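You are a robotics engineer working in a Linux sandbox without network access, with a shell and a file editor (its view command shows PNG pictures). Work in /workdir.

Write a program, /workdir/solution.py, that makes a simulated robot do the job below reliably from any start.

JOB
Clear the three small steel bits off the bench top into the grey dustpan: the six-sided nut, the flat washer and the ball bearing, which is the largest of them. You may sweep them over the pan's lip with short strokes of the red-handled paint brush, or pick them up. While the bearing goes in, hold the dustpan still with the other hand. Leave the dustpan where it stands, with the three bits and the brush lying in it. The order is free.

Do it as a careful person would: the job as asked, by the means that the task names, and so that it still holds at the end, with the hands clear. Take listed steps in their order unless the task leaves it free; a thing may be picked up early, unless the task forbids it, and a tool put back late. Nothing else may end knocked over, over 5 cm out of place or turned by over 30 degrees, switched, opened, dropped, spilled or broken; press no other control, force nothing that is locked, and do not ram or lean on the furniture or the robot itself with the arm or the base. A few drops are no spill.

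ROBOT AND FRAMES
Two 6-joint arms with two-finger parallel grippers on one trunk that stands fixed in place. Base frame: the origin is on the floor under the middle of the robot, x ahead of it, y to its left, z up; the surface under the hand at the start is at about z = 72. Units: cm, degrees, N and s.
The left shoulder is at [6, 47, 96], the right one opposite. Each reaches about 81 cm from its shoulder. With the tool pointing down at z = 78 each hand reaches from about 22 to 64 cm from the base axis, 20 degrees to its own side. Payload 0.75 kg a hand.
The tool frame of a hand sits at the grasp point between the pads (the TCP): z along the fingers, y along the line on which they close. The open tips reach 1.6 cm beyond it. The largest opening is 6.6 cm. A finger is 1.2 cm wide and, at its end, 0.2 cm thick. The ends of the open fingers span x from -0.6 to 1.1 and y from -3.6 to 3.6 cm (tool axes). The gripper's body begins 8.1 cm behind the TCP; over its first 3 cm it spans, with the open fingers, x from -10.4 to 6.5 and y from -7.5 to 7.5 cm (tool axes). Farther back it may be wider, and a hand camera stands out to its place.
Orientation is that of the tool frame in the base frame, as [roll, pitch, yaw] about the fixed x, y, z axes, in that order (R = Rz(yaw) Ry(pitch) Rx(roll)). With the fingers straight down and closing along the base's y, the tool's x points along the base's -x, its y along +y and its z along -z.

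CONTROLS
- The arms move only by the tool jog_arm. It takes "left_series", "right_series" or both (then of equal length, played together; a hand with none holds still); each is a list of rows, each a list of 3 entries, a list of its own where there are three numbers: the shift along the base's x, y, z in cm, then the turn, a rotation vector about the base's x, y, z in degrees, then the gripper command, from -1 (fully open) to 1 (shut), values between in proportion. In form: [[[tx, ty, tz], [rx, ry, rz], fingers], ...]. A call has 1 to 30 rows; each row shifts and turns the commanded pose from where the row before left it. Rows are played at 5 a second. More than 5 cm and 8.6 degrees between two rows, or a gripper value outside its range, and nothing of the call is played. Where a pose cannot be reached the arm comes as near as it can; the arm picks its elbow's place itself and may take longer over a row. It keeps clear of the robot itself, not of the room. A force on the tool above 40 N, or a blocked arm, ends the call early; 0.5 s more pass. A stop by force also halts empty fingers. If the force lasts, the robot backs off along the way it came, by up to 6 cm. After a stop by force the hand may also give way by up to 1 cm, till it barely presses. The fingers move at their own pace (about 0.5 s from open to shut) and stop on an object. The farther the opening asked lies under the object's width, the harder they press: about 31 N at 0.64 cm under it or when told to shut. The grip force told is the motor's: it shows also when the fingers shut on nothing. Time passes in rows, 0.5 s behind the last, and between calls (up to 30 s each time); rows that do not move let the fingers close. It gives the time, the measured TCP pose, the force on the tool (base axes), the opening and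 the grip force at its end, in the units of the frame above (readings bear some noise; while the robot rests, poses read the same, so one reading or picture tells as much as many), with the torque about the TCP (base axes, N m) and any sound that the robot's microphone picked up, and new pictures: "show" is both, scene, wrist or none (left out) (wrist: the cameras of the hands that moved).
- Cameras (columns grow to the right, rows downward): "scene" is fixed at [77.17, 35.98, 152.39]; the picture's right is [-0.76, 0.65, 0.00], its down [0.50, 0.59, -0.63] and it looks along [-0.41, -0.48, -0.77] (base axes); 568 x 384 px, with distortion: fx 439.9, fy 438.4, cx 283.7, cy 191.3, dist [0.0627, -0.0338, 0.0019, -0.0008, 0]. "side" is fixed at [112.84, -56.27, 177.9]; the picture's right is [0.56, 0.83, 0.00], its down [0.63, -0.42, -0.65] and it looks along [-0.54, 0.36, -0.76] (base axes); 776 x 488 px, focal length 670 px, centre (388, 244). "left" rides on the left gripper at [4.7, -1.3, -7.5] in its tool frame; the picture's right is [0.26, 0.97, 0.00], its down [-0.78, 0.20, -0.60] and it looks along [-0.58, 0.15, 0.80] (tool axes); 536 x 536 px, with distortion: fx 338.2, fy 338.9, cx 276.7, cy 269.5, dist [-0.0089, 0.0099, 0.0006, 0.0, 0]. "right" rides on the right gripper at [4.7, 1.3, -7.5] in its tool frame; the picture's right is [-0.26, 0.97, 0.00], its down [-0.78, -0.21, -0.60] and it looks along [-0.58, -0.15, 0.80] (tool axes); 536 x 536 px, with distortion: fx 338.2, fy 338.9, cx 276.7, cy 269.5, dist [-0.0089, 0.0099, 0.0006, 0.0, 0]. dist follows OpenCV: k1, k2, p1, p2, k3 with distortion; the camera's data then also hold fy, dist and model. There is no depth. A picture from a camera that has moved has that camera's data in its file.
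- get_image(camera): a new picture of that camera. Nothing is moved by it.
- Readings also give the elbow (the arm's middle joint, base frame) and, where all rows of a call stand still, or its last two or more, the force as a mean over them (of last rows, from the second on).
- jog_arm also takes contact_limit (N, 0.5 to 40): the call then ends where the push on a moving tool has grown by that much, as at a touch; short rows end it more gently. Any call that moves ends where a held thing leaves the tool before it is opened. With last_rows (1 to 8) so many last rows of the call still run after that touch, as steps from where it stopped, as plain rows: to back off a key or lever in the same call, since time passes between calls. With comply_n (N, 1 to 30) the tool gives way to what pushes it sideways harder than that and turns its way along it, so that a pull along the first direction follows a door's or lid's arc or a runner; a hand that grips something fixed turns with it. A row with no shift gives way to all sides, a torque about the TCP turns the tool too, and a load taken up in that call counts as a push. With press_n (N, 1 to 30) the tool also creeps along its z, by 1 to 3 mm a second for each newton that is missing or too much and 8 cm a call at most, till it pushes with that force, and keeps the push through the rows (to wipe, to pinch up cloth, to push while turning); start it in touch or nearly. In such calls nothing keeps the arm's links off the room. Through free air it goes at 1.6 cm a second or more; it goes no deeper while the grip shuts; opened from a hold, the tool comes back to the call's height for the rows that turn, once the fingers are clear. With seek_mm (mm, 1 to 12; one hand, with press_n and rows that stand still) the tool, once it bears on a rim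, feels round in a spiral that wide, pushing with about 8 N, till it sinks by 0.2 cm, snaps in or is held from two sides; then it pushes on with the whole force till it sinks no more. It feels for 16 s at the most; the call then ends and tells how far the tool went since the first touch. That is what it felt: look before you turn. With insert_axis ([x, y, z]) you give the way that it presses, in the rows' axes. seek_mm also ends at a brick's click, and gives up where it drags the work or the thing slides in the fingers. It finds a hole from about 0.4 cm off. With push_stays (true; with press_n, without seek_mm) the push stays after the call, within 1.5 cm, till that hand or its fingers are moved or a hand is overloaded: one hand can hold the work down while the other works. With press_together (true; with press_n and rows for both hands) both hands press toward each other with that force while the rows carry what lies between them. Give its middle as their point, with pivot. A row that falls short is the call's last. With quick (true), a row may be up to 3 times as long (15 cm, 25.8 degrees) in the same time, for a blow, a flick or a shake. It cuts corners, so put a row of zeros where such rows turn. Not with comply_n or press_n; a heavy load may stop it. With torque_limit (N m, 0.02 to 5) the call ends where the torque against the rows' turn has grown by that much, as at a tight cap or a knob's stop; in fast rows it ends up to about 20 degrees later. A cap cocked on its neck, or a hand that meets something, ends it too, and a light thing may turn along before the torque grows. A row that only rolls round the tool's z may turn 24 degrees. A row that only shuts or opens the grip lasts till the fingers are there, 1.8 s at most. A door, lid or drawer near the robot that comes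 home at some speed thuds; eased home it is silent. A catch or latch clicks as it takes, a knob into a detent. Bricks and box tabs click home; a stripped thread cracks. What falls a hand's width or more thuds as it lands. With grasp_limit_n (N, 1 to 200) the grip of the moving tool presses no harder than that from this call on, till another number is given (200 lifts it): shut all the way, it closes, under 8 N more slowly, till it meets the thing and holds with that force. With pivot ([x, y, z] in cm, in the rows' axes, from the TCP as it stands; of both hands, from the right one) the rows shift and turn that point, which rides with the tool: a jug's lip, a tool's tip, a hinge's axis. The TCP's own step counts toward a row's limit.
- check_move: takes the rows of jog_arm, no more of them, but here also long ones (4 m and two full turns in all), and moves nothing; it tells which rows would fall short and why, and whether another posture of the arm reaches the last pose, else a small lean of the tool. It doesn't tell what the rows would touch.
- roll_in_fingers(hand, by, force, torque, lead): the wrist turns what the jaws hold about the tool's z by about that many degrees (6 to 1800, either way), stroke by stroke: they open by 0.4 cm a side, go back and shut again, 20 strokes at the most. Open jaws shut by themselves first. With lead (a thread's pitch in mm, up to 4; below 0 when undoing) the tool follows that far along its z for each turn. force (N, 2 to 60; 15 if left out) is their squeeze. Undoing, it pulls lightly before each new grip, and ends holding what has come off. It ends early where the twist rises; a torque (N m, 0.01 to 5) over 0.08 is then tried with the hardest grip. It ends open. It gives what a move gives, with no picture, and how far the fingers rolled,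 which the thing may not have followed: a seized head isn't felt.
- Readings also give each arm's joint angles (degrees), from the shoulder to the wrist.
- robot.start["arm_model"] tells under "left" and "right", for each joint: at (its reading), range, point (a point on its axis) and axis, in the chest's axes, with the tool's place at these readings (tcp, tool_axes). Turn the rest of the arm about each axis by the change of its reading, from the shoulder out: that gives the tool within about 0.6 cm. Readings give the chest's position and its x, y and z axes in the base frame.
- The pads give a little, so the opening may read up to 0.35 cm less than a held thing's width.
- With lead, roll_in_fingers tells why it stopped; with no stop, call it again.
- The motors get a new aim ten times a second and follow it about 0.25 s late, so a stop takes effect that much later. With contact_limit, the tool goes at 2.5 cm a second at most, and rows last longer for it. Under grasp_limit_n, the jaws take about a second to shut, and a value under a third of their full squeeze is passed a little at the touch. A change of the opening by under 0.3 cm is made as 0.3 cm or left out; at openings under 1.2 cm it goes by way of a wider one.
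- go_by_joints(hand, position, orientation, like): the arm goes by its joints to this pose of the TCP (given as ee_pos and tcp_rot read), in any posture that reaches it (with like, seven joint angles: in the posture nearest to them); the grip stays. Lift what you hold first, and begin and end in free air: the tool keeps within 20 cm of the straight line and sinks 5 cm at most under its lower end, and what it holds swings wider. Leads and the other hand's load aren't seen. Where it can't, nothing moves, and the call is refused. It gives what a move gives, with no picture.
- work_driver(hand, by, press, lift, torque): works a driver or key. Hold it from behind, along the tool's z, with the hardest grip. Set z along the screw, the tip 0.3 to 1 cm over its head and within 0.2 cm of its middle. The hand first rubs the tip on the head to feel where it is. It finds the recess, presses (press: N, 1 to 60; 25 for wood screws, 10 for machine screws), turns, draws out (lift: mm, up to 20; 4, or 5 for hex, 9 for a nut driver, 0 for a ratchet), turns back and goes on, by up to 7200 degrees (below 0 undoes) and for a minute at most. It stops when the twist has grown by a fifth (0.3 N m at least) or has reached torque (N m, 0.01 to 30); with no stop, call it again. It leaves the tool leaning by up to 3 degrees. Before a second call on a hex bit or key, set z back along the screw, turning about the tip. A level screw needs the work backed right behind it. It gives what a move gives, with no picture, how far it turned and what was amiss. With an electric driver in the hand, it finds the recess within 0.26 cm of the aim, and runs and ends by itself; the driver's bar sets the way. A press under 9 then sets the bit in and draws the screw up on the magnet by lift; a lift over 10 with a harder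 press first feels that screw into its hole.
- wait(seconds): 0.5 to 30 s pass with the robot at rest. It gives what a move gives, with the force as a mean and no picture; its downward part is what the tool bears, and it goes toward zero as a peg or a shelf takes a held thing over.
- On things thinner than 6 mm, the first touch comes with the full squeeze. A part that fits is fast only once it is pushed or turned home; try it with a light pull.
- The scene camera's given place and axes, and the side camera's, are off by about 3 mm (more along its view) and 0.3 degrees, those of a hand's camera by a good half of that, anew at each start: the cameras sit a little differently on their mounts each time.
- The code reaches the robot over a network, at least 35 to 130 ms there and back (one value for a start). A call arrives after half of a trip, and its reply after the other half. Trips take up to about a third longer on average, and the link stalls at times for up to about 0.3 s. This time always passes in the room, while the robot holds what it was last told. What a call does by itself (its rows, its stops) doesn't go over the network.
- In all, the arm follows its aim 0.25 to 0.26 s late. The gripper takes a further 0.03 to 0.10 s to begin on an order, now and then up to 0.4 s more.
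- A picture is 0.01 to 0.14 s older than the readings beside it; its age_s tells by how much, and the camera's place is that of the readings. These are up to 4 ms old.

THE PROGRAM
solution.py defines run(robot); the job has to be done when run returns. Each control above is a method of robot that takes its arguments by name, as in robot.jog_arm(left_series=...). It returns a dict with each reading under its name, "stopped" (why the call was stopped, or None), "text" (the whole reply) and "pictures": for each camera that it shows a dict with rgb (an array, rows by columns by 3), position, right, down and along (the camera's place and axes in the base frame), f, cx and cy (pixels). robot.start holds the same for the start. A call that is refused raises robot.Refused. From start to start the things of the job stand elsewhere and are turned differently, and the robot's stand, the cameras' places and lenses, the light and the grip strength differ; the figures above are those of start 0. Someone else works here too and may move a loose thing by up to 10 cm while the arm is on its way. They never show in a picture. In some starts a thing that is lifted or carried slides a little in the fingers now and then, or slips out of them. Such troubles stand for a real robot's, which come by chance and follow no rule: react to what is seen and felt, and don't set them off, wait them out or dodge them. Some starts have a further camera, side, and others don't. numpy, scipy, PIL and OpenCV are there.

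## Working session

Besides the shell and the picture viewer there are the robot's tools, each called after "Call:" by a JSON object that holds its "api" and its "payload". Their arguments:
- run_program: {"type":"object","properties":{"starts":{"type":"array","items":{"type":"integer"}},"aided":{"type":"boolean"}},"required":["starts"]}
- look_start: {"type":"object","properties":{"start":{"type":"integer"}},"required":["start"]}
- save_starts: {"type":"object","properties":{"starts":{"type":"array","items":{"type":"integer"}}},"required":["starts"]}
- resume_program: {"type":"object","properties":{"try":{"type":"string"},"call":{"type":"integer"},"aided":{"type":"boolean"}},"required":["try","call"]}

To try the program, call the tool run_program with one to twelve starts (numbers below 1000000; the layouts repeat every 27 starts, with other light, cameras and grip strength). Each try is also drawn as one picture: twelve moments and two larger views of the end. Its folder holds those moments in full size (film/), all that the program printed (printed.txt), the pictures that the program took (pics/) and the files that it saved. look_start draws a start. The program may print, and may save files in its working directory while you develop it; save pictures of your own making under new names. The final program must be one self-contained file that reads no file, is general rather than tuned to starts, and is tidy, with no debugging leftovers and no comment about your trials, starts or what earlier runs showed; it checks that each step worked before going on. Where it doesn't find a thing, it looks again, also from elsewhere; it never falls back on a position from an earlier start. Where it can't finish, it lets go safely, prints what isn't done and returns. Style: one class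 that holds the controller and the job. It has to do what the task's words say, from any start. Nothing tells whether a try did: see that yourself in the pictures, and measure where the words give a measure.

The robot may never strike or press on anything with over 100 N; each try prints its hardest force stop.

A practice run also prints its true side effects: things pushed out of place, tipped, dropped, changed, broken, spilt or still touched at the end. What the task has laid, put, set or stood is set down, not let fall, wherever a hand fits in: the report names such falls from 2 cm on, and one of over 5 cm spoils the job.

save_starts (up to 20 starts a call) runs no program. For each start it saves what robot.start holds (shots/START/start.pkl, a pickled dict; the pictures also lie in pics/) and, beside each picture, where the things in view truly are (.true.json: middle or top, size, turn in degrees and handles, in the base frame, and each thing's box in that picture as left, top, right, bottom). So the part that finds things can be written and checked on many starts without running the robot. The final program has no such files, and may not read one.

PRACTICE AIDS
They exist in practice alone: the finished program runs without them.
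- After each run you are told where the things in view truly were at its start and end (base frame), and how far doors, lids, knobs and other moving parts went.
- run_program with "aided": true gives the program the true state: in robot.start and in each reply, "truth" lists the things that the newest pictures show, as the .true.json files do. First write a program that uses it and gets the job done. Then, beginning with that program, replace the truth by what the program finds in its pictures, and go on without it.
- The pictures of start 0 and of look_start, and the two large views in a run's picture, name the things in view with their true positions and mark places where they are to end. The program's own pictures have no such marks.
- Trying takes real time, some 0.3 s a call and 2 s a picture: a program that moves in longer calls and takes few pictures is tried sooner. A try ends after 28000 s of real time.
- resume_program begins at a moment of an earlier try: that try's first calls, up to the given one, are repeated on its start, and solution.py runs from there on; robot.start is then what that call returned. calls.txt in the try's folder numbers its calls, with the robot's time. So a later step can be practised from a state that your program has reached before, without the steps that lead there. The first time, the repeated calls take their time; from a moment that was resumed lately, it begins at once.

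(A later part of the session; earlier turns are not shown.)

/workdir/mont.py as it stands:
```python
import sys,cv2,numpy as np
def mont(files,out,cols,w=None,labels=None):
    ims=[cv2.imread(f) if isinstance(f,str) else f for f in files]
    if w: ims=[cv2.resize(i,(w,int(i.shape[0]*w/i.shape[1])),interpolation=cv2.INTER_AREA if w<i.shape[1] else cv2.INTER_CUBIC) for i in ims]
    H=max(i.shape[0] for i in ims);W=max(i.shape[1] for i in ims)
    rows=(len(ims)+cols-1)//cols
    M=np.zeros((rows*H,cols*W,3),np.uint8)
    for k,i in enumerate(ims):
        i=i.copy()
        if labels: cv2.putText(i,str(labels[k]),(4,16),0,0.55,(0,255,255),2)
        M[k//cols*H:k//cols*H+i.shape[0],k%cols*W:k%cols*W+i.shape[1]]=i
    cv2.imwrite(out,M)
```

```bash
cd /workdir && cat src/d_job.py
```

```text
# ---------------------------------------------------------------- the job

HOVER = 11.5
PICK_SPARE, PUT_SPARE, HOLD_SPARE = 2.2, 1.2, 3.8
SURE = {"pan": 0.3, "brush": 0.6, "bearing": 0.42, "washer": 0.42, "nut": 0.42}


class Job:
    """Picks the things up one by one and sets them down in the dustpan.

    Everything is measured in the frame of the scene camera. A hand's camera finds its own place in
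    that frame from the blotches of the bench top, which tells how far the arm's readings are off.
    A step that doesn't work raises RuntimeError; the hands then let go, and the thing is tried anew.
    """

    def __init__(self, robot):
        self.robot = robot
        self.hands = [self.make_hand(name) for name in ("left", "right")]
        self.hands[0].other, self.hands[1].other = self.hands[::-1]
        self.fixed = {name: np.zeros(6) for name in robot.start["pictures"] if name not in ("left", "right")}
        self.textures = np.zeros((2,) + MAP.shape[:2], np.float32)
        self.flat = np.zeros(MAP.shape[:2], bool)
        self.pan = None
        self.places = dict.fromkeys(THINGS)
        self.misses = {name: [] for name in THINGS}
        self.failed = []

    def make_hand(self, name):
        start = self.robot.start
        hand = SimpleNamespace(
            name=name, shoulder=np.add(start["chest position"], start["arm_model"][name]["point"][1]),
            shift=np.zeros(3), twist=np.zeros(3), sag=np.zeros(6), opening=OPEN, holds=None, grip=0,
            parked=False, target=None)
        self.read(hand, start)
        hand.aim = hand.joints
        hand.mount = mount_offset(make_view(start["pictures"][name]), hand.pos, hand.rot)[0]
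        return hand

    # ------------------------------------------------------------ moving

    def read(self, hand, reply):
        hand.pos = np.array(reply[hand.name + "_ee_pos"], float)
        hand.rot = Rotation.from_euler("xyz", reply[hand.name + "_tcp_rot"], degrees=True).as_matrix()
        hand.joints = joints_for(hand.shoulder, hand.pos, hand.rot)
        hand.width, hand.push = reply[hand.name + "_width"], reply[hand.name + "_wrist_force"][2]

    def waist(self, hand, pos):
        way = pos - hand.shoulder
        return turn(2, np.arctan2(way[..., 1], way[..., 0]))

    def skew(self, hand, pos):
        """The turn from the tool as it is read to the true one; it goes round with the waist."""
        return self.waist(hand, pos) @ matrix(hand.twist) @ inverse(self.waist(hand, pos))

    def pose_at(self, hand, joints):
        """The true pose of the tool at the joint angles."""
        pos, rot = chain(hand.shoulder, joints)[2:]
        return pos + hand.shift, self.skew(hand, pos) @ rot

    def pose(self, hand):
        return self.pose_at(hand, hand.joints)

    def joints_to(self, hand, pos, rot):
        """The joint angles that are read when the tool is truly at the pose."""
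        return joints_for(hand.shoulder, pos - hand.shift, inverse(self.skew(hand, pos - hand.shift)) @ rot)

    def jog(self, hand, aims):
        """Plays the aims, given as joint angles, and checks that the arm got through with what it holds."""
        pos, rot = chain(hand.shoulder, np.array([hand.aim, *aims]))[2:]
        rows = []
        for shift, spin in zip(np.diff(pos, axis=0), np.degrees(rotvec(rot[1:] @ inverse(rot[:-1])))):
            count = int(max(length(shift) / 4.9, length(spin) / 8.4)) + 1
            rows += [[list(shift / count), list(spin / count), 1 - 2 * hand.opening / OPEN]] * count
        for first in range(0, len(rows), 30):
            reply = self.robot.jog_arm(**{hand.name + "_series": rows[first:first + 30]})
            for each in self.hands:
                self.read(each, reply)
            hand.aim = aims[-1]
            if reply["stopped"] or "out of reach" in reply["text"]:
                hand.aim = hand.joints
                raise RuntimeError(f"the {hand.name} hand was stopped: {reply['stopped'] or 'out of reach'}")
        if hand.holds in THINGS and not self.feels(hand):
            raise RuntimeError(f"the {hand.holds} slipped out of the fingers")

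    def feels(self, hand):
        return abs(hand.width - hand.grip + 0.15) < 0.6

    def follow(self, hand, path):
        """Moves along joint angles. Each joint is aimed beyond its goal by what it sags and sticks."""
        start, at, lag = hand.joints, hand.joints, hand.joints - hand.aim
        way, aims = np.zeros(6), []
        for joints in path:
            moves = np.abs(joints - at) > np.where(way, 0, JOINT_FINE)
            way = np.where(moves, np.sign(joints - at), way)
            at = np.where(moves, joints, at)
            aims.append(np.clip(at - np.where(way, hand.sag - way * JOINT_PLAY, lag), JOINT_LOW, JOINT_HIGH))
        hand.parked = False
        self.jog(hand, aims + aims[-1:])
        lag = hand.joints - hand.aim
        moved = (np.abs(hand.joints - start) > np.radians(0.05)) & (way != 0)
        hand.sag = np.where(moved, lag + way * JOINT_PLAY, np.clip(hand.sag, lag - JOINT_PLAY, lag + JOINT_PLAY))

    def line(self, hand, start, end, step):
        """Joint angles along the straight way between two poses."""
        spin = rotvec(end[1] @ start[1].T)
        count = int(max(length(end[0] - start[0]) / step, length(spin) / 0.1)) + 1
        shares = np.arange(1, count + 1)[:, None] / count
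        return self.joints_to(hand, start[0] + shares * (end[0] - start[0]), matrix(shares * spin) @ start[1])

    def arc(self, hand, start, end, step):
        """Joint angles that change evenly between two postures."""
        pos, rot = chain(hand.shoulder, np.linspace(start, end, 9))[2:]
        way, spin = length(np.diff(pos, axis=0)).max(), length(rotvec(rot[1:] @ inverse(rot[:-1]))).max()
        return np.linspace(start, end, int(8 * max(way / step, spin / 0.035 / step)) + 2)[1:]

    def glide(self, hand, pos, rot, within=0.2):
        """Goes straight to a pose and corrects till it is there."""
        for _ in range(4):
            self.follow(hand, self.line(hand, self.pose(hand), (pos, rot), 1.6))
            now = self.pose(hand)
            miss = max(length(now[0] - pos), 8 * length(rotvec(now[1] @ rot.T)))
            if miss < within:
                break
        if miss > within + 1:
            raise RuntimeError(f"the {hand.name} hand doesn't get to its place")

    def travel(self, hand, pos, rot, heights=(HOVER,), load=np.zeros((0, 3)), room=1.5):
        """Goes over a pose, at the lowest of the heights at which the hand and its load pass everything."""
        now, obstacles = self.pose(hand), self.obstacles(hand, hand.holds)
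        balls = np.vstack([gripper_balls(max(hand.width, hand.opening)), np.c_[load, np.zeros(len(load))]])
        clear = (now[0] + now[1] @ TIP)[2] - BENCH
        for height in heights:
            lift = max(min(height, HOVER) - clear, 0)
            top = raised(*now, lift), now[1]
            way = self.arc(hand, self.joints_to(hand, *top), self.joints_to(hand, raised(pos, rot, height), rot),
                           2.2 if hand.holds else 3.6)
            between = np.linspace(way[0], way[-1], 40)
            if gaps(*self.pose_at(hand, between), balls, obstacles).min() > room:
                break
        if lift > 0.7:
            self.glide(hand, *top, within=0.6)
        self.follow(hand, way)
        return height

    def touch(self, hand, pos, rot):
        """Steps down to a pose till the hand rests on something; gives the height of that above the pose."""
        self.glide(hand, pos + 1.6 * UP, rot)
        self.follow(hand, self.line(hand, self.pose(hand), (pos + 0.9 * UP, rot), 0.4))
        step = self.joints_to(hand, pos - 0.1 * UP, rot) - self.joints_to(hand, pos + 0.1 * UP, rot)
        heights, pushes = [], []
        for _ in range(18):
            heights.append(self.pose(hand)[0][2] - pos[2])
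            pushes.append(hand.push)
            if len(heights) > 2 and heights[-3] - heights[-1] < 0.16 and pushes[-1] > max(pushes[-3], 2) + 2.5:
                return heights[-1]
            self.jog(hand, [hand.aim + step])
        raise RuntimeError(f"the {hand.name} hand feels nothing under it")

    def fingers(self, hand, opening):
        hand.opening = min(opening, OPEN)
        self.jog(hand, [hand.aim])

    def rise(self, hand, height=HOVER):
        pos, rot = self.pose(hand)
        missing = BENCH + height - (pos + rot @ TIP)[2]
        if missing > 0.5:
            self.glide(hand, raised(pos, rot, missing), rot, within=1.0)

    def park(self, hand):
        if not hand.parked:
            self.travel(hand, np.array([33, 0.8 * hand.shoulder[1], BENCH]), DOWN, (25,))
            hand.parked = True

    # ------------------------------------------------------------ seeing

    def arm_balls(self, hand):
        (pos, rot), balls = self.pose(hand), gripper_balls(hand.width)
        elbow, wrist = chain(hand.shoulder, hand.joints)[:2]
        links = np.vstack([np.linspace(hand.shoulder, elbow, 8), np.linspace(elbow, wrist, 8)])
        return np.vstack([np.c_[pos + balls[:, :3] @ rot.T, balls[:, 3]], np.c_[links, np.full(len(links), 4.0)]])

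    def known(self):
        return self.textures[0] / np.maximum(self.textures[1], 1), np.minimum(self.textures[1], 1)

    def learn_bench(self, view):
        """Adds a view to the bench's texture. Where it agrees with the others, the top is bare and flat."""
        (texture, good), (other, other_good) = bench_texture(view), self.known()
        self.flat |= (blur(texture * other, 6) > 0.2) & (good * other_good > 0)
        self.textures += [texture, good]

    def picture(self, camera):
        return self.robot.get_image(camera=camera)["pictures"][camera]

    def look_fixed(self, camera, picture=None):
        view = make_view(picture or self.picture(camera))
        for hand in self.hands:
            hide_balls(view, self.arm_balls(hand))
        about = MAP.mean((0, 1))
        if camera != "scene" and not self.fixed[camera].any():
            error = register(view, about, self.known(), self.fixed[camera])
            self.fixed[camera] = self.fixed[camera] if error is None else error
        return shifted(view, about, self.fixed[camera])

    def look(self, hand, picture=None):
        """A view of the hand's camera. From high enough it also tells how far the hand's readings are off."""
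        view = make_view(picture or self.picture(hand.name))
        view.pos += hand.rot @ hand.mount
        hide_fingers(view, hand.pos, hand.rot, hand.width)
        hide_balls(view, self.arm_balls(hand.other))
        error = np.r_[hand.shift, self.waist(hand, hand.pos) @ hand.twist]
        found = register(view, hand.pos, self.known(), error) if hand.pos[2] > BENCH + 9 else None
        if found is not None:
            error = found
            hand.shift, hand.twist = error[:3].copy(), error[3:] @ self.waist(hand, hand.pos)
        return shifted(view, hand.pos, error)

    def survey(self, pictures=None):
        """Views of all cameras, the scene camera's first."""
        views = []
        for camera in sorted(self.fixed):
            views.append(self.look_fixed(camera, pictures and pictures[camera]))
            self.learn_bench(views[-1])
        for hand in self.hands:
            views.append(self.look(hand, pictures and pictures[hand.name]))
            self.learn_bench(views[-1])
        return views

    def tour(self):
        """Views of the bench from close by, each hand over its own half."""
        views = []
        for hand in self.hands:
            for x, y, yaw in ((36, 36, 40), (44, 30, 0), (42, 14, -10), (34, 10, -60), (36, 14, -130), (36, 34, -150)):
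                side = np.sign(hand.shoulder[1])
                self.travel(hand, np.array([x, side * y, BENCH]), turn(2, side * np.radians(yaw)) @ DOWN, (22,))
                views.append(self.look(hand))
                self.learn_bench(views[-1])
            self.park(hand)
        return views

    def search(self, views):
        """Looks for the dustpan and for every thing whose place isn't known."""
        pose, match = find_pan(views) if self.pan is None else self.refit_pan(views)
        if match > SURE["pan"]:
            self.pan = pose
        places = np.stack(np.meshgrid(np.arange(16, 78, 0.1), np.arange(-50, 62, 0.1), [BENCH], indexing="ij"), -1)
        found = {**find_bits(views, places[:, :, 0]), "brush": find_brush(views)}
        for name, fits in found.items():
            fresh = [pose for pose, _ in fits if all(length(pose[:2] - miss[:2]) > 1.5 for miss in self.misses[name][-3:])
                     and min(length(pose[:2] - hand.shoulder[:2]) for hand in self.hands) < 76]
            if self.places[name] is None and fresh:
                self.places[name] = fresh[0]

    def refit_pan(self, views):
        pose, match = fit_pan(views, self.pan)
        return (pose, match) if match > SURE["pan"] + 0.08 else find_pan(views)

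    def spot(self, name, view, near, radius):
        """The thing's pose in a close view, within a radius of where it should be; None if it isn't there."""
        level = self.level(near)
        if name == "brush":
            fits = find_brush([view]) if radius > 5 else [(near, 1)]
            fits = [fit_brush([view], pose, self.level(pose)) for pose, _ in fits[:1]]
        else:
            steps = np.arange(-radius - 3, radius + 3, 0.06)
            places = np.stack(np.meshgrid(near[0] + steps, near[1] + steps, [BENCH + level], indexing="ij"), -1)
            fits = find_bits([without_teeth(view, self.pan)], places[:, :, 0])[name]
        fits = [pose for pose, match in fits if match > SURE[name] and length(pose[:2] - near[:2]) < radius]
        return fits[0] if fits else None

    # ------------------------------------------------------------ planning

    def in_pan_axes(self, poses, points=((0, 0, 0),)):
        return to_thing(self.pan, to_base(poses, points))

    def level(self, poses):
        """The height above the bench of what things at the poses lie on."""
        x, y, _ = np.moveaxis(self.in_pan_axes(poses)[..., 0, :], -1, 0)
        return np.interp(x, (PAN_FLOOR_END, PAN_LIP), (PAN_FLOOR, 0)) * (x > PAN_BACK) * (np.abs(y) < PAN_SIDE)

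    def lies_in_pan(self, name):
        front = PAN_LIP - 1 if name == "brush" else PAN_FLOOR_END
        return self.places[name] is not None and pan_margin(self.in_pan_axes(self.places[name], hull(name)), front) > -0.6

    def obstacles(self, hand, but):
        """All that a hand has to keep clear of, but for the thing that it is after."""
        points = [ROBOT_FRONT] if self.pan is None else [ROBOT_FRONT, to_base(self.pan, hull("pan"))]
        points += [to_base(pose, hull(name)) for name, pose in self.places.items() if name != but and pose is not None]
        if hand.other.holds:
            ways = np.delete(grid(*[(-1, 0, 1)] * 3), 13, 0)
            points += [ball[:3] + (ball[3] + 2) * ways / length(ways)[:, None] for ball in self.arm_balls(hand.other)]
        return cKDTree(np.vstack(points))

    def tool_poses(self, name, poses, grasps):
        """The tool's poses in the base frame for a thing at poses (n, 3) and grasps (g): (n, g) of them."""
        level = np.zeros(len(poses)) if name == "pan" else self.level(poses)
        pos = to_base(poses, grasps.pos.reshape(-1, 3)) + np.outer(level, UP)[:, None]
        return pos, turn(2, poses[:, 2:]) @ grasps.rot

    def tool_pose(self, name, pose, grasp):
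        return tuple(part[0, 0] for part in self.tool_poses(name, pose[None], grasp))

    def rate(self, hand, name, poses, grasps, spare):
        """What it costs to have a thing at each of the poses in each of the grasps, opened by spare."""
        pos, rot = self.tool_poses(name, poses, grasps)
        cost = posture_cost(self.joints_to(hand, pos, rot))
        for owner, (tried_pos, tried_rot) in self.failed:
            if owner is hand:
                cost += 5 * np.exp(-(length(pos - tried_pos) / 4) ** 2 - ((rot - tried_rot) ** 2).sum((-1, -2)) / 0.4)
        fits = cost < 30
        openings = np.broadcast_to(np.minimum(grasps.width + spare, OPEN), cost.shape)[fits]
        cost[fits] += crowding(gaps(pos[fits], rot[fits], gripper_balls(openings), self.obstacles(hand, name)))
        return np.where(fits, cost, np.inf)

    def pick_poses(self, name):
        """The poses in which a thing can be taken where it lies: a bit from any side."""
        pose = self.places[name]
        return pose[None] if name == "brush" else grid(pose[:1], pose[1:2], np.radians(np.arange(0, 360, 10)))

    def pan_poses(self, hand, name):
        """Poses for a thing on the dustpan's floor, and their costs."""
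        if name == "brush":
            local = grid(np.arange(-1, 8.5), np.arange(-3, 3.5), np.radians(np.arange(0, 360, 7.5)))
        else:
            local = grid(np.arange(-1.5, 11, 1.2), np.arange(-9.6, 10, 1.2), np.radians(np.arange(0, 360, 20)))
        poses = to_base(self.pan, local * [1, 1, 0]) * [1, 1, 0] + np.outer(local[:, 2] + self.pan[2], UP)
        points = self.in_pan_axes(poses, hull(name))
        over = points[..., 0].max(1) - (PAN_FLOOR_END + 0.5 if name == "brush" else PAN_FLOOR_END - 2)
        cost = np.where((pan_margin(points, PAN_LIP - 2) > 0.7) & (over < 1.6), 2 * np.maximum(over, 0) ** 2, np.inf)
        bits = [self.places[bit][:2] for bit in BITS if self.places[bit] is not None]
        if name == "brush" and bits:
            # The brush leaves free the corner that is nearest for the hand beside the bits.
            shoulder = min((each.shoulder[:2] for each in self.hands), key=lambda at: length(at - np.mean(bits, 0)))
            corners = grid((PAN_BACK, PAN_FLOOR_END), (-PAN_SIDE, PAN_SIDE), (0,))
            corner = corners[length(to_base(self.pan, corners)[:, :2] - shoulder).argmin()]
            cost += np.maximum(13 - length(points - corner).min(1), 0) ** 2 / 2
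        return self.uncrowded(hand, name, poses, cost)

    def bench_poses(self, hand, name):
        """Poses on the bare bench between the hands, where one hand can leave a thing for the other."""
        poses = grid(np.arange(26, 56, 2), np.arange(-20, 21, 2), np.radians(np.arange(0, 360, 20)))
        points = to_base(poses, hull(name))
        cells = np.round((points[..., :2] - MAP[0, 0, :2]) / CELL).astype(int)
        flat = cv2.morphologyEx(self.flat.astype(np.uint8), cv2.MORPH_CLOSE, np.ones((41, 41)))
        bare = cv2.erode(flat, np.ones((11, 11)))[cells[..., 0], cells[..., 1]].all(1)
        x, y, _ = np.moveaxis(to_thing(self.pan, points), -1, 0)
        on_pan = ((x > HANDLE_X[0] - 3) & (np.abs(y) < 5) | (x > PAN_BACK) & (np.abs(y) < PAN_SIDE)) & (x < PAN_LIP + 2)
        return self.uncrowded(hand, name, poses, np.where(bare & ~on_pan.any(1), 0, np.inf))

    def uncrowded(self, hand, name, poses, cost):
        poses, cost = poses[cost < 25], cost[cost < 25]
        gap = self.obstacles(hand, name).query(to_base(poses, hull(name)), distance_upper_bound=3)[0].min(1)
        cost = cost + np.where(gap > 0.7, crowding(gap + 0.2), np.inf)
        return poses[cost < 25], cost[cost < 25]

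    def rate_holds(self, hand, goals):
        """The grasps on the dustpan, and what each costs while the other hand works at each of the goals."""
        grasps = grasps_for("pan")
        cost = self.rate(hand, "pan", self.pan[None], grasps, HOLD_SPARE) + grasps.cost
        pos, rot = self.tool_poses("pan", self.pan[None], grasps)
        apart = length(goals[:, None, :2] - (pos + rot @ [-2, 0, -10])[..., :2])
        return grasps, cost + (np.maximum(24 - apart, 0) / 2.5) ** 2

    def plan(self, name):
        """The hand and grasp for a thing, and the poses to put it down in: in the pan, or else on the way there."""
        grasps, poses = grasps_for(name), self.pick_poses(name)
        hands = [hand for hand in self.hands if not hand.holds]
        picks = [self.rate(hand, name, poses, grasps, PICK_SPARE) + grasps.cost for hand in hands]
        plans, puts = [], []

        def offer(hand, pick, goals, put, extra):
            total = pick.min(0) + put.min(0, initial=np.inf)
            best = total.argmin()
            if np.isfinite(total[best]):
                plans.append(SimpleNamespace(
                    cost=total[best] + extra, direct=not extra, hand=hand, grasp=one_of(grasps, best),
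                    yaw=poses[pick[:, best].argmin(), 2], goals=goals, goal=goals[0][put[:, best].argmin()]))

        for hand, pick in zip(hands, picks):
            goals, cost = self.pan_poses(hand, name)
            if name == "bearing" and not hand.other.holds:
                cost = cost + self.rate_holds(hand.other, goals)[1].min(1)
            puts.append(self.rate(hand, name, goals, grasps, PUT_SPARE) + cost[:, None])
            offer(hand, pick, (goals, cost), puts[-1], 0)
        if all(plan.cost > 22 for plan in plans):
            goals, cost = self.bench_poses(hands[0], name)
            stops = [self.rate(hand, name, goals, grasps, PICK_SPARE) for hand in hands]
            onward = cost + np.min([(stop + grasps.cost + put.min(0, initial=np.inf)).min(1)
                                    for stop, put in zip(stops, puts)], 0)
            for hand, pick, stop in zip(hands, picks, stops):
                offer(hand, pick, (goals, onward), stop + onward[:, None], 10)
        if not plans:
            raise RuntimeError(f"no hand can take the {name} to the dustpan")
        return min(plans, key=lambda plan: plan.cost)

    def pick_pose(self, name, plan):
        pose = self.places[name]
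        return self.tool_pose(name, pose if name == "brush" else np.r_[pose[:2], plan.yaw], plan.grasp)

    def choose_goal(self, name, plan):
        """The best of the plan's poses for the thing as it is held, with little turning of the wrist."""
        hand, (poses, cost) = plan.hand, plan.goals
        roll = self.joints_to(hand, *self.tool_poses(name, poses, plan.grasp))[:, 0, 5]
        cost = cost + self.rate(hand, name, poses, plan.grasp, PUT_SPARE)[:, 0] + 0.5 * np.abs(roll - hand.joints[5])
        if not np.isfinite(cost).any():
            raise RuntimeError(f"there is no room to put the {name} down")
        return poses[cost.argmin()]

    # ------------------------------------------------------------ the steps

    def sight(self, name, plan):
        """Brings the hand over a thing and sees it there. Gives the plan, or None if the thing lies in the pan."""
        for _ in range(4):
            hand, before = plan.hand, self.places[name]
            if not hand.other.holds:
                self.park(hand.other)
            hand.target, hand.opening = self.pick_pose(name, plan), min(plan.grasp.width + PICK_SPARE, OPEN)
            self.travel(hand, *hand.target)
            self.places[name] = self.spot(name, self.look(hand), before, 13)
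            if self.places[name] is None:
                self.misses[name].append(before)
                raise RuntimeError(f"the {name} isn't where it was seen")
            if self.lies_in_pan(name):
                return None
            plan = self.plan(name)
            pos, rot = self.pick_pose(name, plan)
            if plan.hand is hand and length(pos - hand.target[0]) < 3.5 and length(rotvec(rot @ hand.target[1].T)) < 0.6:
                return plan
        raise RuntimeError(f"the {name} doesn't stay in its place")

    def aim_at(self, name, plan):
        """Looks at a thing from close by, and gives the grasp's pose where it lies now."""
        pose = self.spot(name, self.look(plan.hand), self.places[name], 2)
        if pose is None:
            raise RuntimeError(f"the {name} isn't under the hand any more")
        self.places[name] = pose
        return self.pick_pose(name, plan)

    def pick(self, name, plan):
        hand = plan.hand
        pos, rot = hand.target = self.pick_pose(name, plan)
        hand.grip, hand.opening = plan.grasp.width, min(plan.grasp.width + PICK_SPARE, OPEN)
        self.glide(hand, raised(pos, rot, 8), rot, within=1.0)
        self.glide(hand, pos + 2.8 * UP, rot, within=0.3)
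        pos, rot = self.aim_at(name, plan)
        for _ in range(3):
            hand.shift[2] -= self.touch(hand, pos, rot)
            pos, rot = self.aim_at(name, plan)
            along, across, _ = (pos - self.pose(hand)[0]) @ rot
            if abs(along) < (0.8 if name == "brush" else 0.22) and abs(across) < 0.6:
                break
            self.rise(hand, 1.8)
        else:
            raise RuntimeError(f"the fingers don't get round the {name}")
        self.fingers(hand, 0)
        if not self.feels(hand):
            raise RuntimeError(f"the fingers missed the {name}")
        hand.holds = name

    def measure_grasp(self, hand, grasp):
        """Sees how the brush lies between the fingers now."""
        view = self.look(hand)
        pos, rot = self.pose(hand)
        frame = rot @ grasp.rot.T
        origin = pos - frame @ grasp.pos
        pose, match = fit_brush([view], [*origin[:2], np.arctan2(frame[1, 0], frame[0, 0])], origin[2] - BENCH)
        if match > SURE["brush"]:
            grasp.pos = np.r_[to_thing(pose, pos)[:2], grasp.pos[2]]

    def set_down(self, name, plan):
        hand, grasp = plan.hand, plan.grasp
        goal = self.choose_goal(name, plan)
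        hand.target = self.tool_pose(name, goal, grasp)
        load = (hull(name) - grasp.pos) @ grasp.rot
        self.travel(hand, *hand.target, np.arange(3, 11), load, 2.2 if name == "brush" else 1.4)
        if name == "brush":
            self.measure_grasp(hand, grasp)
        pos, rot = self.tool_pose(name, goal, grasp)
        self.glide(hand, pos + 3 * UP, rot, within=0.4)
        self.touch(hand, pos, rot)
        hand.holds = None
        self.places[name] = goal
        self.fingers(hand, grasp.width + PUT_SPARE)
        self.rise(hand)
        self.places[name] = self.spot(name, self.look(hand), goal, 6)

    def hold_pan(self, hand, goal):
        self.park(hand.other)
        grasps, cost = self.rate_holds(hand, goal[None])
        grasp = one_of(grasps, cost.argmin())
        hand.grip, hand.opening = grasp.width, grasp.width + HOLD_SPARE
        hand.target = self.tool_pose("pan", self.pan, grasp)
        self.travel(hand, *hand.target)
        pose, match = fit_pan([self.look(hand)], self.pan)
        if match < SURE["pan"]:
            pose = self.pan
        self.glide(hand, *self.tool_pose("pan", pose, grasp))
        self.fingers(hand, 0)
        if not self.feels(hand):
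            raise RuntimeError("the fingers missed the dustpan")
        hand.holds = "pan"

    def let_go(self, hand):
        """Sets down what the hand holds, opens it and lifts it clear."""
        name, hand.holds = hand.holds, None
        if name in THINGS:
            pos, rot = self.pose(hand)
            self.places[name] = np.r_[(pos + rot @ TIP)[:2], self.places[name][2]]
            if self.feels(hand):
                self.touch(hand, pos + (BENCH + 0.3 - (pos + rot @ TIP)[2]) * UP, rot)
        if hand.opening == 0:
            self.fingers(hand, hand.width + 2.4)
        self.rise(hand)

    def put_away(self, name):
        plan = self.plan(name)
        if name == "bearing" and plan.direct and not plan.hand.other.holds:
            self.hold_pan(plan.hand.other, plan.goal)
            plan = self.plan(name)
        plan = self.sight(name, plan)
        if plan is not None:
            self.pick(name, plan)
            self.set_down(name, plan)

    def run(self):
        views = self.survey(self.robot.start["pictures"])
        for hand in self.hands:
            self.park(hand)
        self.search(views + self.survey())
        setbacks = dict.fromkeys(THINGS, 0)
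        while True:
            todo = [name for name in THINGS if not self.lies_in_pan(name) and setbacks[name] < 4]
            if not todo:
                break
            name = todo[0]
            try:
                if self.places[name] is None:
                    for hand in self.hands:
                        self.park(hand)
                    self.search(self.survey() + (self.tour() if setbacks[name] > 1 else []))
                if self.places[name] is None:
                    raise RuntimeError(f"the {name} isn't in sight")
                self.put_away(name)
                setbacks[name] += 0.5
            except (RuntimeError, self.robot.Refused) as setback:
                print(setback)
                setbacks[name] += 1
                self.failed += [(hand, hand.target) for hand in self.hands if hand.target and not hand.parked]
            for hand in sorted(self.hands, key=lambda hand: hand.holds == "pan"):
                self.let_go(hand)
        for hand in self.hands:
            self.park(hand)
        left = [name for name in THINGS if not self.lies_in_pan(name)]
        print("Not in the dustpan: " + ", ".join(left) if left else "The bits and the brush lie in the dustpan.")


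def run(robot):
    Job(robot).run()
```

```bash
cd /workdir && cat src/z_dev.py; cat build.sh lg.sh showv.py t_plan.py; ls runs
```

```text
# ================================================================ development only
import pickle as _pickle, traceback as _tb
np.set_printoptions(precision=2, suppress=True, linewidth=220)
_LOG = open("log.txt", "w")
_N = {"bearing": "spare bearing", "washer": "washer", "nut": "nut", "brush": "paint brush"}
_T = {}
_VIEWS = []
_DEPTH = [0]
def _log(*a):
    print("  " * _DEPTH[0] + " ".join(str(x) for x in a), file=_LOG, flush=True)
class _Spy:
    def __init__(self, robot):
        self._r = robot; self.start = robot.start; self.Refused = robot.Refused; self.calls = 0; self.t = 0; self.last = None; self.pics = 0
        self._truth(robot.start)
    def _truth(self, r):
        for t in r.get("truth") or []:
            _T[t["name"]] = t
    def __getattr__(self, name):
        def call(**k):
            r = getattr(self._r, name)(**k); self.calls += 1; self._truth(r)
            if "time_s" in r: self.t = r["time_s"]; self.last = r
            if name == "get_image": self.pics += 1
            if name == "jog_arm" and (r["stopped"] or "reach" in r["text"]): _log("TEXT", r["stopped"], "|", r["text"][:300].replace("\n", " / "))
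            return r
        return call
def _wrap(name, note):
    inner = getattr(Job, name)
    def outer(self, *a, **k):
        big = name in ("put_away", "sight", "pick", "set_down", "hold_pan", "touch", "search", "let_go", "park")
        if big and name not in ("let_go", "park"): _log(">", name, a[0] if a and isinstance(a[0], str) else "", f"[call {self.robot.calls} t={self.robot.t}]")
        _DEPTH[0] += big
        try:
            out = inner(self, *a, **k)
        except RuntimeError as e:
            if big: _log("!", name, e)
            raise
        finally:
            _DEPTH[0] -= big
        text = note and note(self, out, *a, **k)
        if text: _log(name, text)
        return out
    setattr(Job, name, outer)
def _deg(p): return None if p is None else np.r_[p[:2], np.degrees(wrap(p[2]))]
def _tru(n):
    t = _T.get(_N.get(n, n)); return t and (t["centre"], t["yaw"], t["tilt"])
def _n_follow(self, out, hand, path):
    goal = self.pose_at(hand, path[-1]); now = self.pose(hand)
    return f"{hand.name[0]} n{len(path)} at {now[0]} miss {now[0]-goal[0]} {np.degrees(length(rotvec(now[1]@goal[1].T))):.1f} sag {np.degrees(hand.sag)} F{self.robot.last[hand.name+'_wrist_force']} w{hand.width}"
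def _n_look(self, out, hand, picture=None):
    _VIEWS.append(dict(kind=hand.name, rgb=out.rgb.astype(np.uint8), seen=out.seen > 0.5, pos=out.pos, axes=out.axes, focal=out.focal, centre=out.centre, dist=out.dist, pose=self.pose(hand), pan=self.pan, places=dict(self.places), truth=dict(_T)))
    return f"#{len(_VIEWS)-1} {hand.name[0]} z{hand.pos[2]:.1f} {_REG[0]} shift {hand.shift} twist {np.degrees(hand.twist)}"
_REG = ["-"]
_register = register
def register(*a):
    out = _register(*a); _REG[0] = "REGFAIL" if out is None else "reg"; return out
_look = Job.look
def _look2(self, *a):
    _REG[0] = "-"; return _look(self, *a)
Job.look = _look2
_find_bits, _fit_brush, _fit_pan = find_bits, fit_brush, fit_pan
def find_bits(views, places):
    out = _find_bits(views, places)
    _log("bits", " ".join(n + ":" + ",".join(f"{p[0]:.1f}/{p[1]:.1f}={m:.2f}" for p, m in f[:3]) for n, f in out.items())); return out
def fit_brush(views, pose, level):
    out = _fit_brush(views, pose, level)
    if out[1] > 0.4: _log("fit_brush", _deg(np.array(pose)), "->", _deg(out[0]), f"{out[1]:.2f} level {level:.1f}")
    return out
def fit_pan(views, pose):
    out = _fit_pan(views, pose); _log("fit_pan", _deg(np.array(pose)), "->", _deg(out[0]), f"{out[1]:.2f}"); return out
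_JOGS = []
def _n_jog(self, out, hand, aims):
    r = self.robot.last
    _JOGS.append(dict(hand=hand.name, aims=np.array(aims), q=hand.joints, F=r[hand.name + "_wrist_force"], T=r[hand.name + "_wrist_torque"], holds=hand.holds, t=r["time_s"], raw=r[hand.name + "_joint angles"]))
    if _tb.extract_stack()[-4].name == "outer" and _tb.extract_stack()[-3].name == "touch": return f"   {self.pose(hand)[0]} push {hand.push} w{hand.width}"
_wrap("jog", _n_jog)
_wrap("follow", _n_follow)
_wrap("look", _n_look)
_wrap("fingers", lambda s, o, h, w: f"{h.name[0]} {w:.1f} -> {h.width} at {s.pose(h)[0]} F{s.robot.last[h.name+'_wrist_force']} {s.robot.last[h.name+'_gripper_force']}")
_wrap("plan", lambda s, o, n: f"{n} {o.hand.name} cost {o.cost:.1f} direct {o.direct} tilt {np.degrees(np.arcsin(o.grasp.rot[2,0])):.0f} w{o.grasp.width} yaw {np.degrees(o.yaw):.0f} goal {s.in_pan_axes(o.goal)[0,:2]}")
_wrap("spot", lambda s, o, n, v, near, r: f"{n} near {_deg(near)} -> {_deg(o)} truth {_tru(n)}")
_wrap("touch", lambda s, o, *a: f"height {o:.2f}")
_wrap("travel", lambda s, o, *a, **k: f"height {o}")
_wrap("search", lambda s, o, v: f"pan {_deg(s.pan)} {_tru('dustpan')} " + " ".join(f"{n} {_deg(p)} {_tru(n)}" for n, p in s.places.items()))
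_wrap("choose_goal", lambda s, o, n, p: f"{_deg(o)} in pan {s.in_pan_axes(o)[0,:2]}")
for _n in ("put_away", "sight", "pick", "set_down", "hold_pan", "let_go", "park"): _wrap(_n, None)
def run(robot):
    spy = _Spy(robot)
    try:
        Job(spy).run()
    except Exception:
        print(_tb.format_exc()[-1200:]); _log(_tb.format_exc())
    print("calls", spy.calls, "pictures", spy.pics, "t", spy.t)
    _pickle.dump(_JOGS, open("jogs.pkl", "wb"))
    _pickle.dump(_VIEWS, open("views.pkl", "wb"))
#!/bin/sh
cd /workdir
cat src/a_head.py src/b_vision.py src/c_arm.py src/d_job.py > solution.py
[ "$1" = dev ] && cat src/z_dev.py >> solution.py
python3 -m py_compile solution.py && wc -l solution.py
#!/bin/sh
# brief log: lg.sh run [grep-v pattern]
grep -v "follow \|jog \|fit_pan\|fit_brush\|travel " runs/$1/log.txt | sed 's/ \+/ /2g; s/twist.*//' | cut -c1-${2:-170}
import sys,pickle,glob,cv2,numpy as np
from mont import mont
run=glob.glob(f'runs/{int(sys.argv[1]):03d}_*')[0]
V=pickle.load(open(run+'/views.pkl','rb'))
idx=eval(sys.argv[2]) if len(sys.argv)>2 else range(len(V))
ims=[]
for i in idx:
    im=V[i]['rgb'][...,::-1].copy()
    c,_=cv2.findContours((~V[i]['seen']).astype(np.uint8),cv2.RETR_LIST,cv2.CHAIN_APPROX_NONE);cv2.drawContours(im,c,-1,(255,0,255),1)
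    ims.append(im)
n=len(ims);cols=min(n,5 if n>8 else 4 if n>6 else 3)
mont(ims,'v/a.png',cols,w=min(536,1500//cols),labels=list(idx))
import sys,time
exec(''.join(open('src/'+f).read() for f in ('a_head.py','b_vision.py','c_arm.py','d_job.py')))
from lib0 import load,truth
np.set_printoptions(precision=1,suppress=True,linewidth=200)
N={'bearing':'spare bearing','washer':'washer','nut':'nut','brush':'paint brush'}
def tp(t): return np.array([*t['centre'][:2],np.radians(t['yaw'])])
def tilt(r): return int(round(np.degrees(np.arcsin(r[2,0]))))
def setup(s,vision=False):
    st=load(s);T=truth(s);J=Job(SimpleNamespace(start=st))
    if vision: J.survey(st['pictures'])
    for h in J.hands: h.shift=np.zeros(3);h.twist=np.zeros(3)
    J.pan=tp(T['dustpan'])
    for n in N: J.places[n]=tp(T[N[n]])
    return J
def sim(J):
    o=''
    for n in THINGS:
        for k in range(3):
            try:
                p=J.plan(n)
                if n=='bearing' and p.direct:
                    h=p.hand.other;G,c=J.rate_holds(h,p.goal[None]);G=one_of(G,c.argmin());pos,rot=G.pos,G.rot;h.joints=J.joints_to(h,to_base(J.pan,pos[None])[0],turn(2,J.pan[2])@rot);h.holds='pan';h.width=2
                    o+=f' hold{pos[:2]}t{tilt(rot)}a{np.degrees(h.joints[1]):.0f}'
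                    p=J.plan(n)
                p.hand.joints=J.joints_to(p.hand,*J.pick_pose(n,p));a=np.degrees(p.hand.joints[1])
                g=J.choose_goal(n,p);J.places[n]=g;b=np.degrees(J.joints_to(p.hand,*J.tool_pose(n,g,p.grasp))[1])
                loc=J.in_pan_axes(g)[0,:2] if p.direct else g[:2]
                o+=f" |{n[:2]} {p.hand.name[0]} c{p.cost:.0f} t{tilt(p.grasp.rot)}{'F' if p.grasp.width>4 else ''} a{a:.0f},{b:.0f} {loc}{'' if p.direct else 'RELAY'}"+(f'{np.degrees(wrap(g[2]-J.pan[2])):.0f}' if n=='brush' else '')
                for h in J.hands:h.holds=None
                if p.direct:break
            except RuntimeError as e:
                o+=' |FAIL '+str(e)
                for h in J.hands:h.holds=None
                break
    return o
if __name__=='__main__':
    for s in (eval(sys.argv[1])):
        t0=time.time();J=setup(s,True);print(s,sim(J),f'{time.time()-t0:.0f}s',flush=True)
003_start4
004_start2
005_start15
006_start15
007_start0
007_start19
007_start8
```

```bash
cd /workdir && ./lg.sh 007_start8 190 | head -230
```

```text
look #0 l z102.6 reg shift [-0.65 0.82 0.26] 
look #1 r z102.3 reg shift [-0.73 0.71 -0.4 ] 
look #2 l z96.7 reg shift [-0.71 0.67 0.29] 
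look #3 r z98.0 reg shift [-0.73 0.54 -0.61] 
> search [call 6 t=6.2]
  bits bearing:41.4/34.8=0.64,52.9/-12.0=0.34 washer:51.7/39.7=0.67,68.8/29.3=0.29,69.6/38.7=0.27 nut:43.8/27.9=0.71,66.0/49.8=0.34,30.6/18.7=0.33
search pan [50.38 11.8 -5.29] ([51.1, 11.5, 75.2], -5.0, 0) brush [ 43.25 -11.25 176.05] ([43.7, -11.6, 72.8], 176.0, 0) bearing [41.4 34.8 0. ] ([42.5, 34.6, 72.5], -19.0, 0) washer [51.7 3
> put_away brush [call 6 t=6.2]
  plan brush right cost 30.9 direct False tilt 0 w2.1 yaw -184 goal [-20.46 -21.78]
  > sight brush [call 6 t=6.2]
    look #4 r z84.9 reg shift [-0.66 0.71 -0.25] 
    spot brush near [ 43.25 -11.25 176.05] -> [ 43.25 -11.2 176.1 ] truth ([43.7, -11.6, 72.8], 176.0, 0)
    plan brush right cost 30.8 direct False tilt 0 w2.1 yaw -184 goal [-23. -15.99]
  > pick brush [call 8 t=29.5]
    look #5 r z76.7 - shift [-0.66 0.71 -0.25] 
    spot brush near [ 43.25 -11.2 176.1 ] -> [ 43.15 -11.2 176.1 ] truth ([43.7, -11.6, 72.8], 176.0, 0)
    > touch [call 11 t=35.0]
    touch height -0.03
    look #6 r z73.8 - shift [-0.66 0.71 -0.22] 
    spot brush near [ 43.15 -11.2 176.1 ] -> [ 43.2 -11.15 175.65] truth ([43.7, -11.6, 72.8], 176.0, 0)
    fingers r 0.0 -> 2.21 at [ 47.14 -11.46 73.6 ] F[-10.2, -7.5, 10.0] 30.5
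  > set_down brush [call 21 t=44.0]
    choose_goal [ 26. -2. -140.] in pan [-23. -15.99]
    look #7 r z84.2 reg shift [ 0.18 -0.87 -0.34] 
    > touch [call 27 t=53.6]
    touch height 0.07
    fingers r 3.3 -> 3.16 at [29.87 0.74 73.73] F[-2.7, -7.9, 16.6] 0.1
    look #8 r z85.6 reg shift [0.19 0.07 0.21] 
    spot brush near [ 26. -2. -140.] -> [ 26.05 -0.95 -130.46] truth ([26.7, -0.7, 72.8], -136.0, 8)
> put_away brush [call 41 t=67.0]
  plan brush left cost 20.3 direct True tilt 20 w2.1 yaw -130 goal [6. 0.]
  > sight brush [call 41 t=67.0]
    look #9 l z84.4 reg shift [-0.82 -0.06 -0.74] 
    spot brush near [ 26.05 -0.95 -130.46] -> [ 26.17 -0.39 -135.02] truth ([26.7, -0.7, 72.8], -136.0, 8)
    plan brush left cost 17.8 direct True tilt 20 w2.1 yaw -135 goal [6. 0.]
  > pick brush [call 44 t=74.3]
    look #10 l z77.1 - shift [-0.82 -0.06 -0.74] 
    spot brush near [ 26.17 -0.39 -135.02] -> [ 26.47 -0.54 -134.56] truth ([26.7, -0.7, 72.8], -136.0, 8)
    > touch [call 47 t=77.8]
    touch height 0.02
    look #11 l z74.3 - shift [-0.82 -0.06 -0.77] 
    spot brush near [ 26.47 -0.54 -134.56] -> [ 26.57 -0.59 -134.1 ] truth ([26.7, -0.7, 72.8], -136.0, 8)
    fingers l 0.0 -> 2.21 at [29.43 2.11 73.53] F[-2.3, 3.9, 11.7] 29.8
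  > set_down brush [call 57 t=86.2]
    choose_goal [ 56.35 11.25 -95.29] in pan [6. 0.]
    look #12 l z83.5 REGFAIL shift [-0.82 -0.06 -0.77] 
    > touch [call 62 t=94.9]
    touch height -0.08
    fingers l 3.3 -> 3.3 at [56.74 15.58 73.76] F[-16.2, 8.5, 8.8] 0.5
    look #13 l z85.8 reg shift [-1.15 -0.31 -0.24] 
    spot brush near [ 56.35 11.25 -95.29] -> [ 56.05 11.25 -94.41] truth ([56.9, 11.1, 73.2], -95.0, 1)
> put_away bearing [call 75 t=107.0]
  ! put_away no hand can take the bearing to the dustpan
> put_away bearing [call 75 t=107.0]
  ! put_away no hand can take the bearing to the dustpan
> put_away bearing [call 75 t=107.0]
  ! put_away no hand can take the bearing to the dustpan
> put_away bearing [call 75 t=107.0]
  ! put_away no hand can take the bearing to the dustpan
> put_away washer [call 75 t=107.0]
  plan washer left cost 1.7 direct True tilt -5 w2.4 yaw 350 goal [0.9 4.8]
  > sight washer [call 75 t=107.0]
    look #14 l z86.0 reg shift [-0.98 0.25 -0.17] 
    bits bearing: washer:51.7/39.8=0.85 nut:53.5/29.1=0.30,62.7/39.3=0.28,67.1/36.7=0.27
    spot washer near [51.7 39.7 0. ] -> [51.72 39.78 0. ] truth ([52.8, 39.6, 72.1], 34.0, 0)
    plan washer left cost 1.9 direct True tilt -5 w2.4 yaw 350 goal [0.9 4.8]
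  > pick washer [call 77 t=117.2]
    look #15 l z76.5 - shift [-0.98 0.25 -0.17] 
    bits bearing: washer: nut:
    spot washer near [51.72 39.78 0. ] -> None truth ([48.1, 46.4, 72.1], 47.0, 0)
    ! pick the washer isn't under the hand any more
  ! put_away the washer isn't under the hand any more
> put_away washer [call 82 t=125.0]
  plan washer left cost 2.2 direct True tilt -5 w2.4 yaw 290 goal [0.9 4.8]
  > sight washer [call 82 t=125.0]
    look #16 l z86.1 reg shift [-1.04 -0.05 -0.16] 
    bits bearing:41.5/34.7=0.87 washer: nut:64.6/30.1=0.44,61.5/30.4=0.34,63.2/39.7=0.28
    spot washer near [51.72 39.78 0. ] -> None truth ([48.1, 46.4, 72.1], 47.0, 0)
    ! sight the washer isn't where it was seen
  ! put_away the washer isn't where it was seen
look #17 l z97.4 reg shift [-0.71 0.64 0.31] 
look #18 r z98.3 reg shift [-0.57 0.57 -0.53] 
look #19 l z93.8 reg shift [-0.69 0.29 0.35] 
look #20 l z93.3 reg shift [-0.71 0.33 0.3 ] 
look #21 l z93.5 reg shift [-0.7 -0.1 0.15] 
look #22 l z93.2 reg shift [-0.68 -0.17 -0.36] 
look #23 l z94.4 reg shift [-0.75 -0.22 -0.16] 
look #24 l z94.8 reg shift [-0.9 -0.53 0.18] 
look #25 r z94.4 reg shift [-0.64 0.51 -0.5 ] 
look #26 r z94.1 reg shift [-0.74 0.67 -0.5 ] 
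look #27 r z94.3 reg shift [-0.6 0.72 -0.36] 
look #28 r z93.7 reg shift [-0.62 0.99 -0.32] 
look #29 r z94.5 reg shift [-0.46 1.03 0.02] 
look #30 r z94.5 reg shift [-0.23 0.62 -0.29] 
> search [call 115 t=174.9]
  bits bearing:41.4/34.8=0.62,62.3/-31.6=0.29,61.4/-38.9=0.27 washer:46.9/46.5=0.70,68.8/29.2=0.33,70.9/29.1=0.30 nut:43.8/27.9=0.76,65.9/49.8=0.33,76.5/-35.8=0.30
search pan [50.2 11.8 -5. ] ([51.1, 11.5, 75.2], -5.0, 0) brush [ 56.05 11.25 -94.41] ([56.9, 11.1, 73.2], -95.0, 1) bearing [41.4 34.8 0. ] ([42.5, 34.6, 72.5], -19.0, 0) washer [46.9 46.5 
> put_away washer [call 115 t=174.9]
  plan washer left cost 1.6 direct True tilt -5 w2.4 yaw 20 goal [0.9 4.8]
  > sight washer [call 115 t=174.9]
    look #31 l z84.8 reg shift [-1.07 0.35 0.01] 
    bits bearing: washer:47.0/46.6=0.85 nut:
    spot washer near [46.9 46.5 0. ] -> [46.98 46.58 0. ] truth ([48.1, 46.4, 72.1], 47.0, 0)
    plan washer left cost 1.9 direct True tilt -5 w2.4 yaw 10 goal [0.9 4.8]
  > pick washer [call 117 t=202.2]
    look #32 l z76.3 - shift [-1.07 0.35 0.01] 
    bits bearing: washer:47.0/47.0=0.84 nut:
    spot washer near [46.98 46.58 0. ] -> [46.96 47.04 0. ] truth ([48.1, 46.4, 72.1], 47.0, 0)
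    > touch [call 120 t=206.6]
    touch height 0.03
    look #33 l z73.7 - shift [-1.07 0.35 -0.01] 
    bits bearing: washer:47.0/47.1=0.84 nut:
    spot washer near [46.96 47.04 0. ] -> [47. 47.08 0. ] truth ([48.1, 46.4, 72.1], 47.0, 0)
    fingers l 0.0 -> 2.24 at [47.6 46.81 73.64] F[-7.9, -2.1, 9.7] 30.2
  > set_down washer [call 130 t=215.7]
    choose_goal [51.51 16.5 -5. ] in pan [0.9 4.8]
    > touch [call 133 t=223.0]
    touch height 0.12
    fingers l 3.6 -> 3.54 at [52.02 16.43 74.15] F[-18.9, 13.8, 8.2] 0.1
    look #34 l z85.2 reg shift [-0.87 -0.13 0.13] 
    bits bearing:55.5/11.0=0.29,56.7/19.4=0.28 washer:51.7/15.8=0.41 nut:57.0/25.3=0.26
    spot washer near [51.51 16.5 -5. ] -> None truth ([52.6, 15.6, 72.5], 36.0, 0)
look #35 l z98.0 reg shift [-0.72 0.38 0.17] 
look #36 r z97.5 reg shift [-0.67 0.55 -0.61] 
look #37 l z93.9 reg shift [-0.71 0.25 0.25] 
look #38 l z93.4 reg shift [-0.73 0.22 0.14] 
look #39 l z93.7 reg shift [-0.72 -0.02 0.05] 
look #40 l z93.3 reg shift [-0.74 -0.21 -0.4 ] 
look #41 l z94.6 reg shift [-0.65 -0.09 -0.3 ] 
look #42 l z94.7 reg shift [-0.86 -0.48 0.16] 
look #43 r z94.6 reg shift [-0.6 0.52 -0.49] 
look #44 r z93.9 reg shift [-0.81 0.62 -0.5 ] 
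look #45 r z94.2 reg shift [-0.6 0.74 -0.37] 
look #46 r z93.8 reg shift [-0.61 0.99 -0.3 ] 
look #47 r z94.5 reg shift [-0.35 1.09 0.03] 
look #48 r z94.5 reg shift [-0.28 0.63 -0.34] 
> search [call 176 t=281.2]
  bits bearing:41.4/34.8=0.63,62.3/-31.7=0.27,61.3/-38.7=0.27 washer:51.8/15.8=0.34,68.8/29.2=0.32,70.8/29.1=0.26 nut:43.8/27.9=0.72,65.9/49.9=0.33,76.5/-34.2=0.27
search pan [50.2 11.68 -5. ] ([51.1, 11.4, 75.2], -5.0, 0) brush [ 56.05 11.25 -94.41] ([56.9, 11.0, 73.2], -95.0, 1) bearing [41.4 34.8 0. ] ([42.5, 34.6, 72.5], -19.0, 0) washer [51.8 15.8
> put_away washer [call 176 t=281.2]
  plan washer left cost 2.4 direct True tilt -5 w2.4 yaw 350 goal [0.9 4.8]
  > sight washer [call 176 t=281.2]
    look #49 l z84.7 reg shift [-0.58 0.03 -0.33] 
    bits bearing:56.7/19.1=0.25 washer:51.9/15.9=0.43,52.0/3.6=0.27 nut:52.0/2.4=0.29
    spot washer near [51.8 15.8 0. ] -> [51.88 15.88 0. ] truth ([52.6, 15.6, 72.5], 36.0, 0)
> put_away nut [call 179 t=310.3]
  plan nut left cost 4.1 direct True tilt 10 w1.74 yaw 330 goal [ 0.9 -0. ]
  > sight nut [call 179 t=310.3]
    look #50 l z85.3 reg shift [-0.77 0.19 -0.07] 
    bits bearing:41.5/34.8=0.73,57.0/20.8=0.36,56.7/18.0=0.27 washer:57.9/20.8=0.37 nut:43.8/28.0=0.83
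    spot nut near [43.8 27.9 0. ] -> [43.82 27.98 0. ] truth ([44.8, 27.8, 72.4], 1.0, 0)
    plan nut left cost 4.3 direct True tilt 10 w1.74 yaw 330 goal [ 0.9 -0. ]
  > pick nut [call 181 t=312.4]
    look #51 l z76.5 - shift [-0.77 0.19 -0.07] 
    bits bearing: washer: nut:43.9/28.1=0.74
    spot nut near [43.82 27.98 0. ] -> [43.92 28.14 0. ] truth ([44.8, 27.8, 72.4], 1.0, 0)
    > touch [call 184 t=316.9]
    touch height 0.14
    look #52 l z73.8 - shift [-0.77 0.19 -0.21] 
    bits bearing: washer: nut:43.9/28.1=0.78,47.1/28.4=0.32
    spot nut near [43.92 28.14 0. ] -> [43.9 28.12 0. ] truth ([44.8, 27.8, 72.4], 1.0, 0)
    fingers l 0.0 -> 1.77 at [44.58 27.96 73.57] F[-6.7, 3.0, 14.0] 30.1
  > set_down nut [call 195 t=326.4]
    choose_goal [ 51.1 11.6 175. ] in pan [ 0.9 -0. ]
    > touch [call 200 t=339.4]
    touch height -0.14
    fingers l 2.9 -> 2.92 at [50.68 11.79 73.82] F[-7.9, 5.9, 9.7] 0.0
    look #53 l z85.2 REGFAIL shift [-0.77 0.19 -0.21] 
    bits bearing: washer:51.6/16.2=0.76 nut:50.9/11.7=0.61,51.9/2.6=0.28
    spot nut near [ 51.1 11.6 175. ] -> [50.86 11.66 0. ] truth ([51.8, 10.9, 72.7], -153.0, 0)
```

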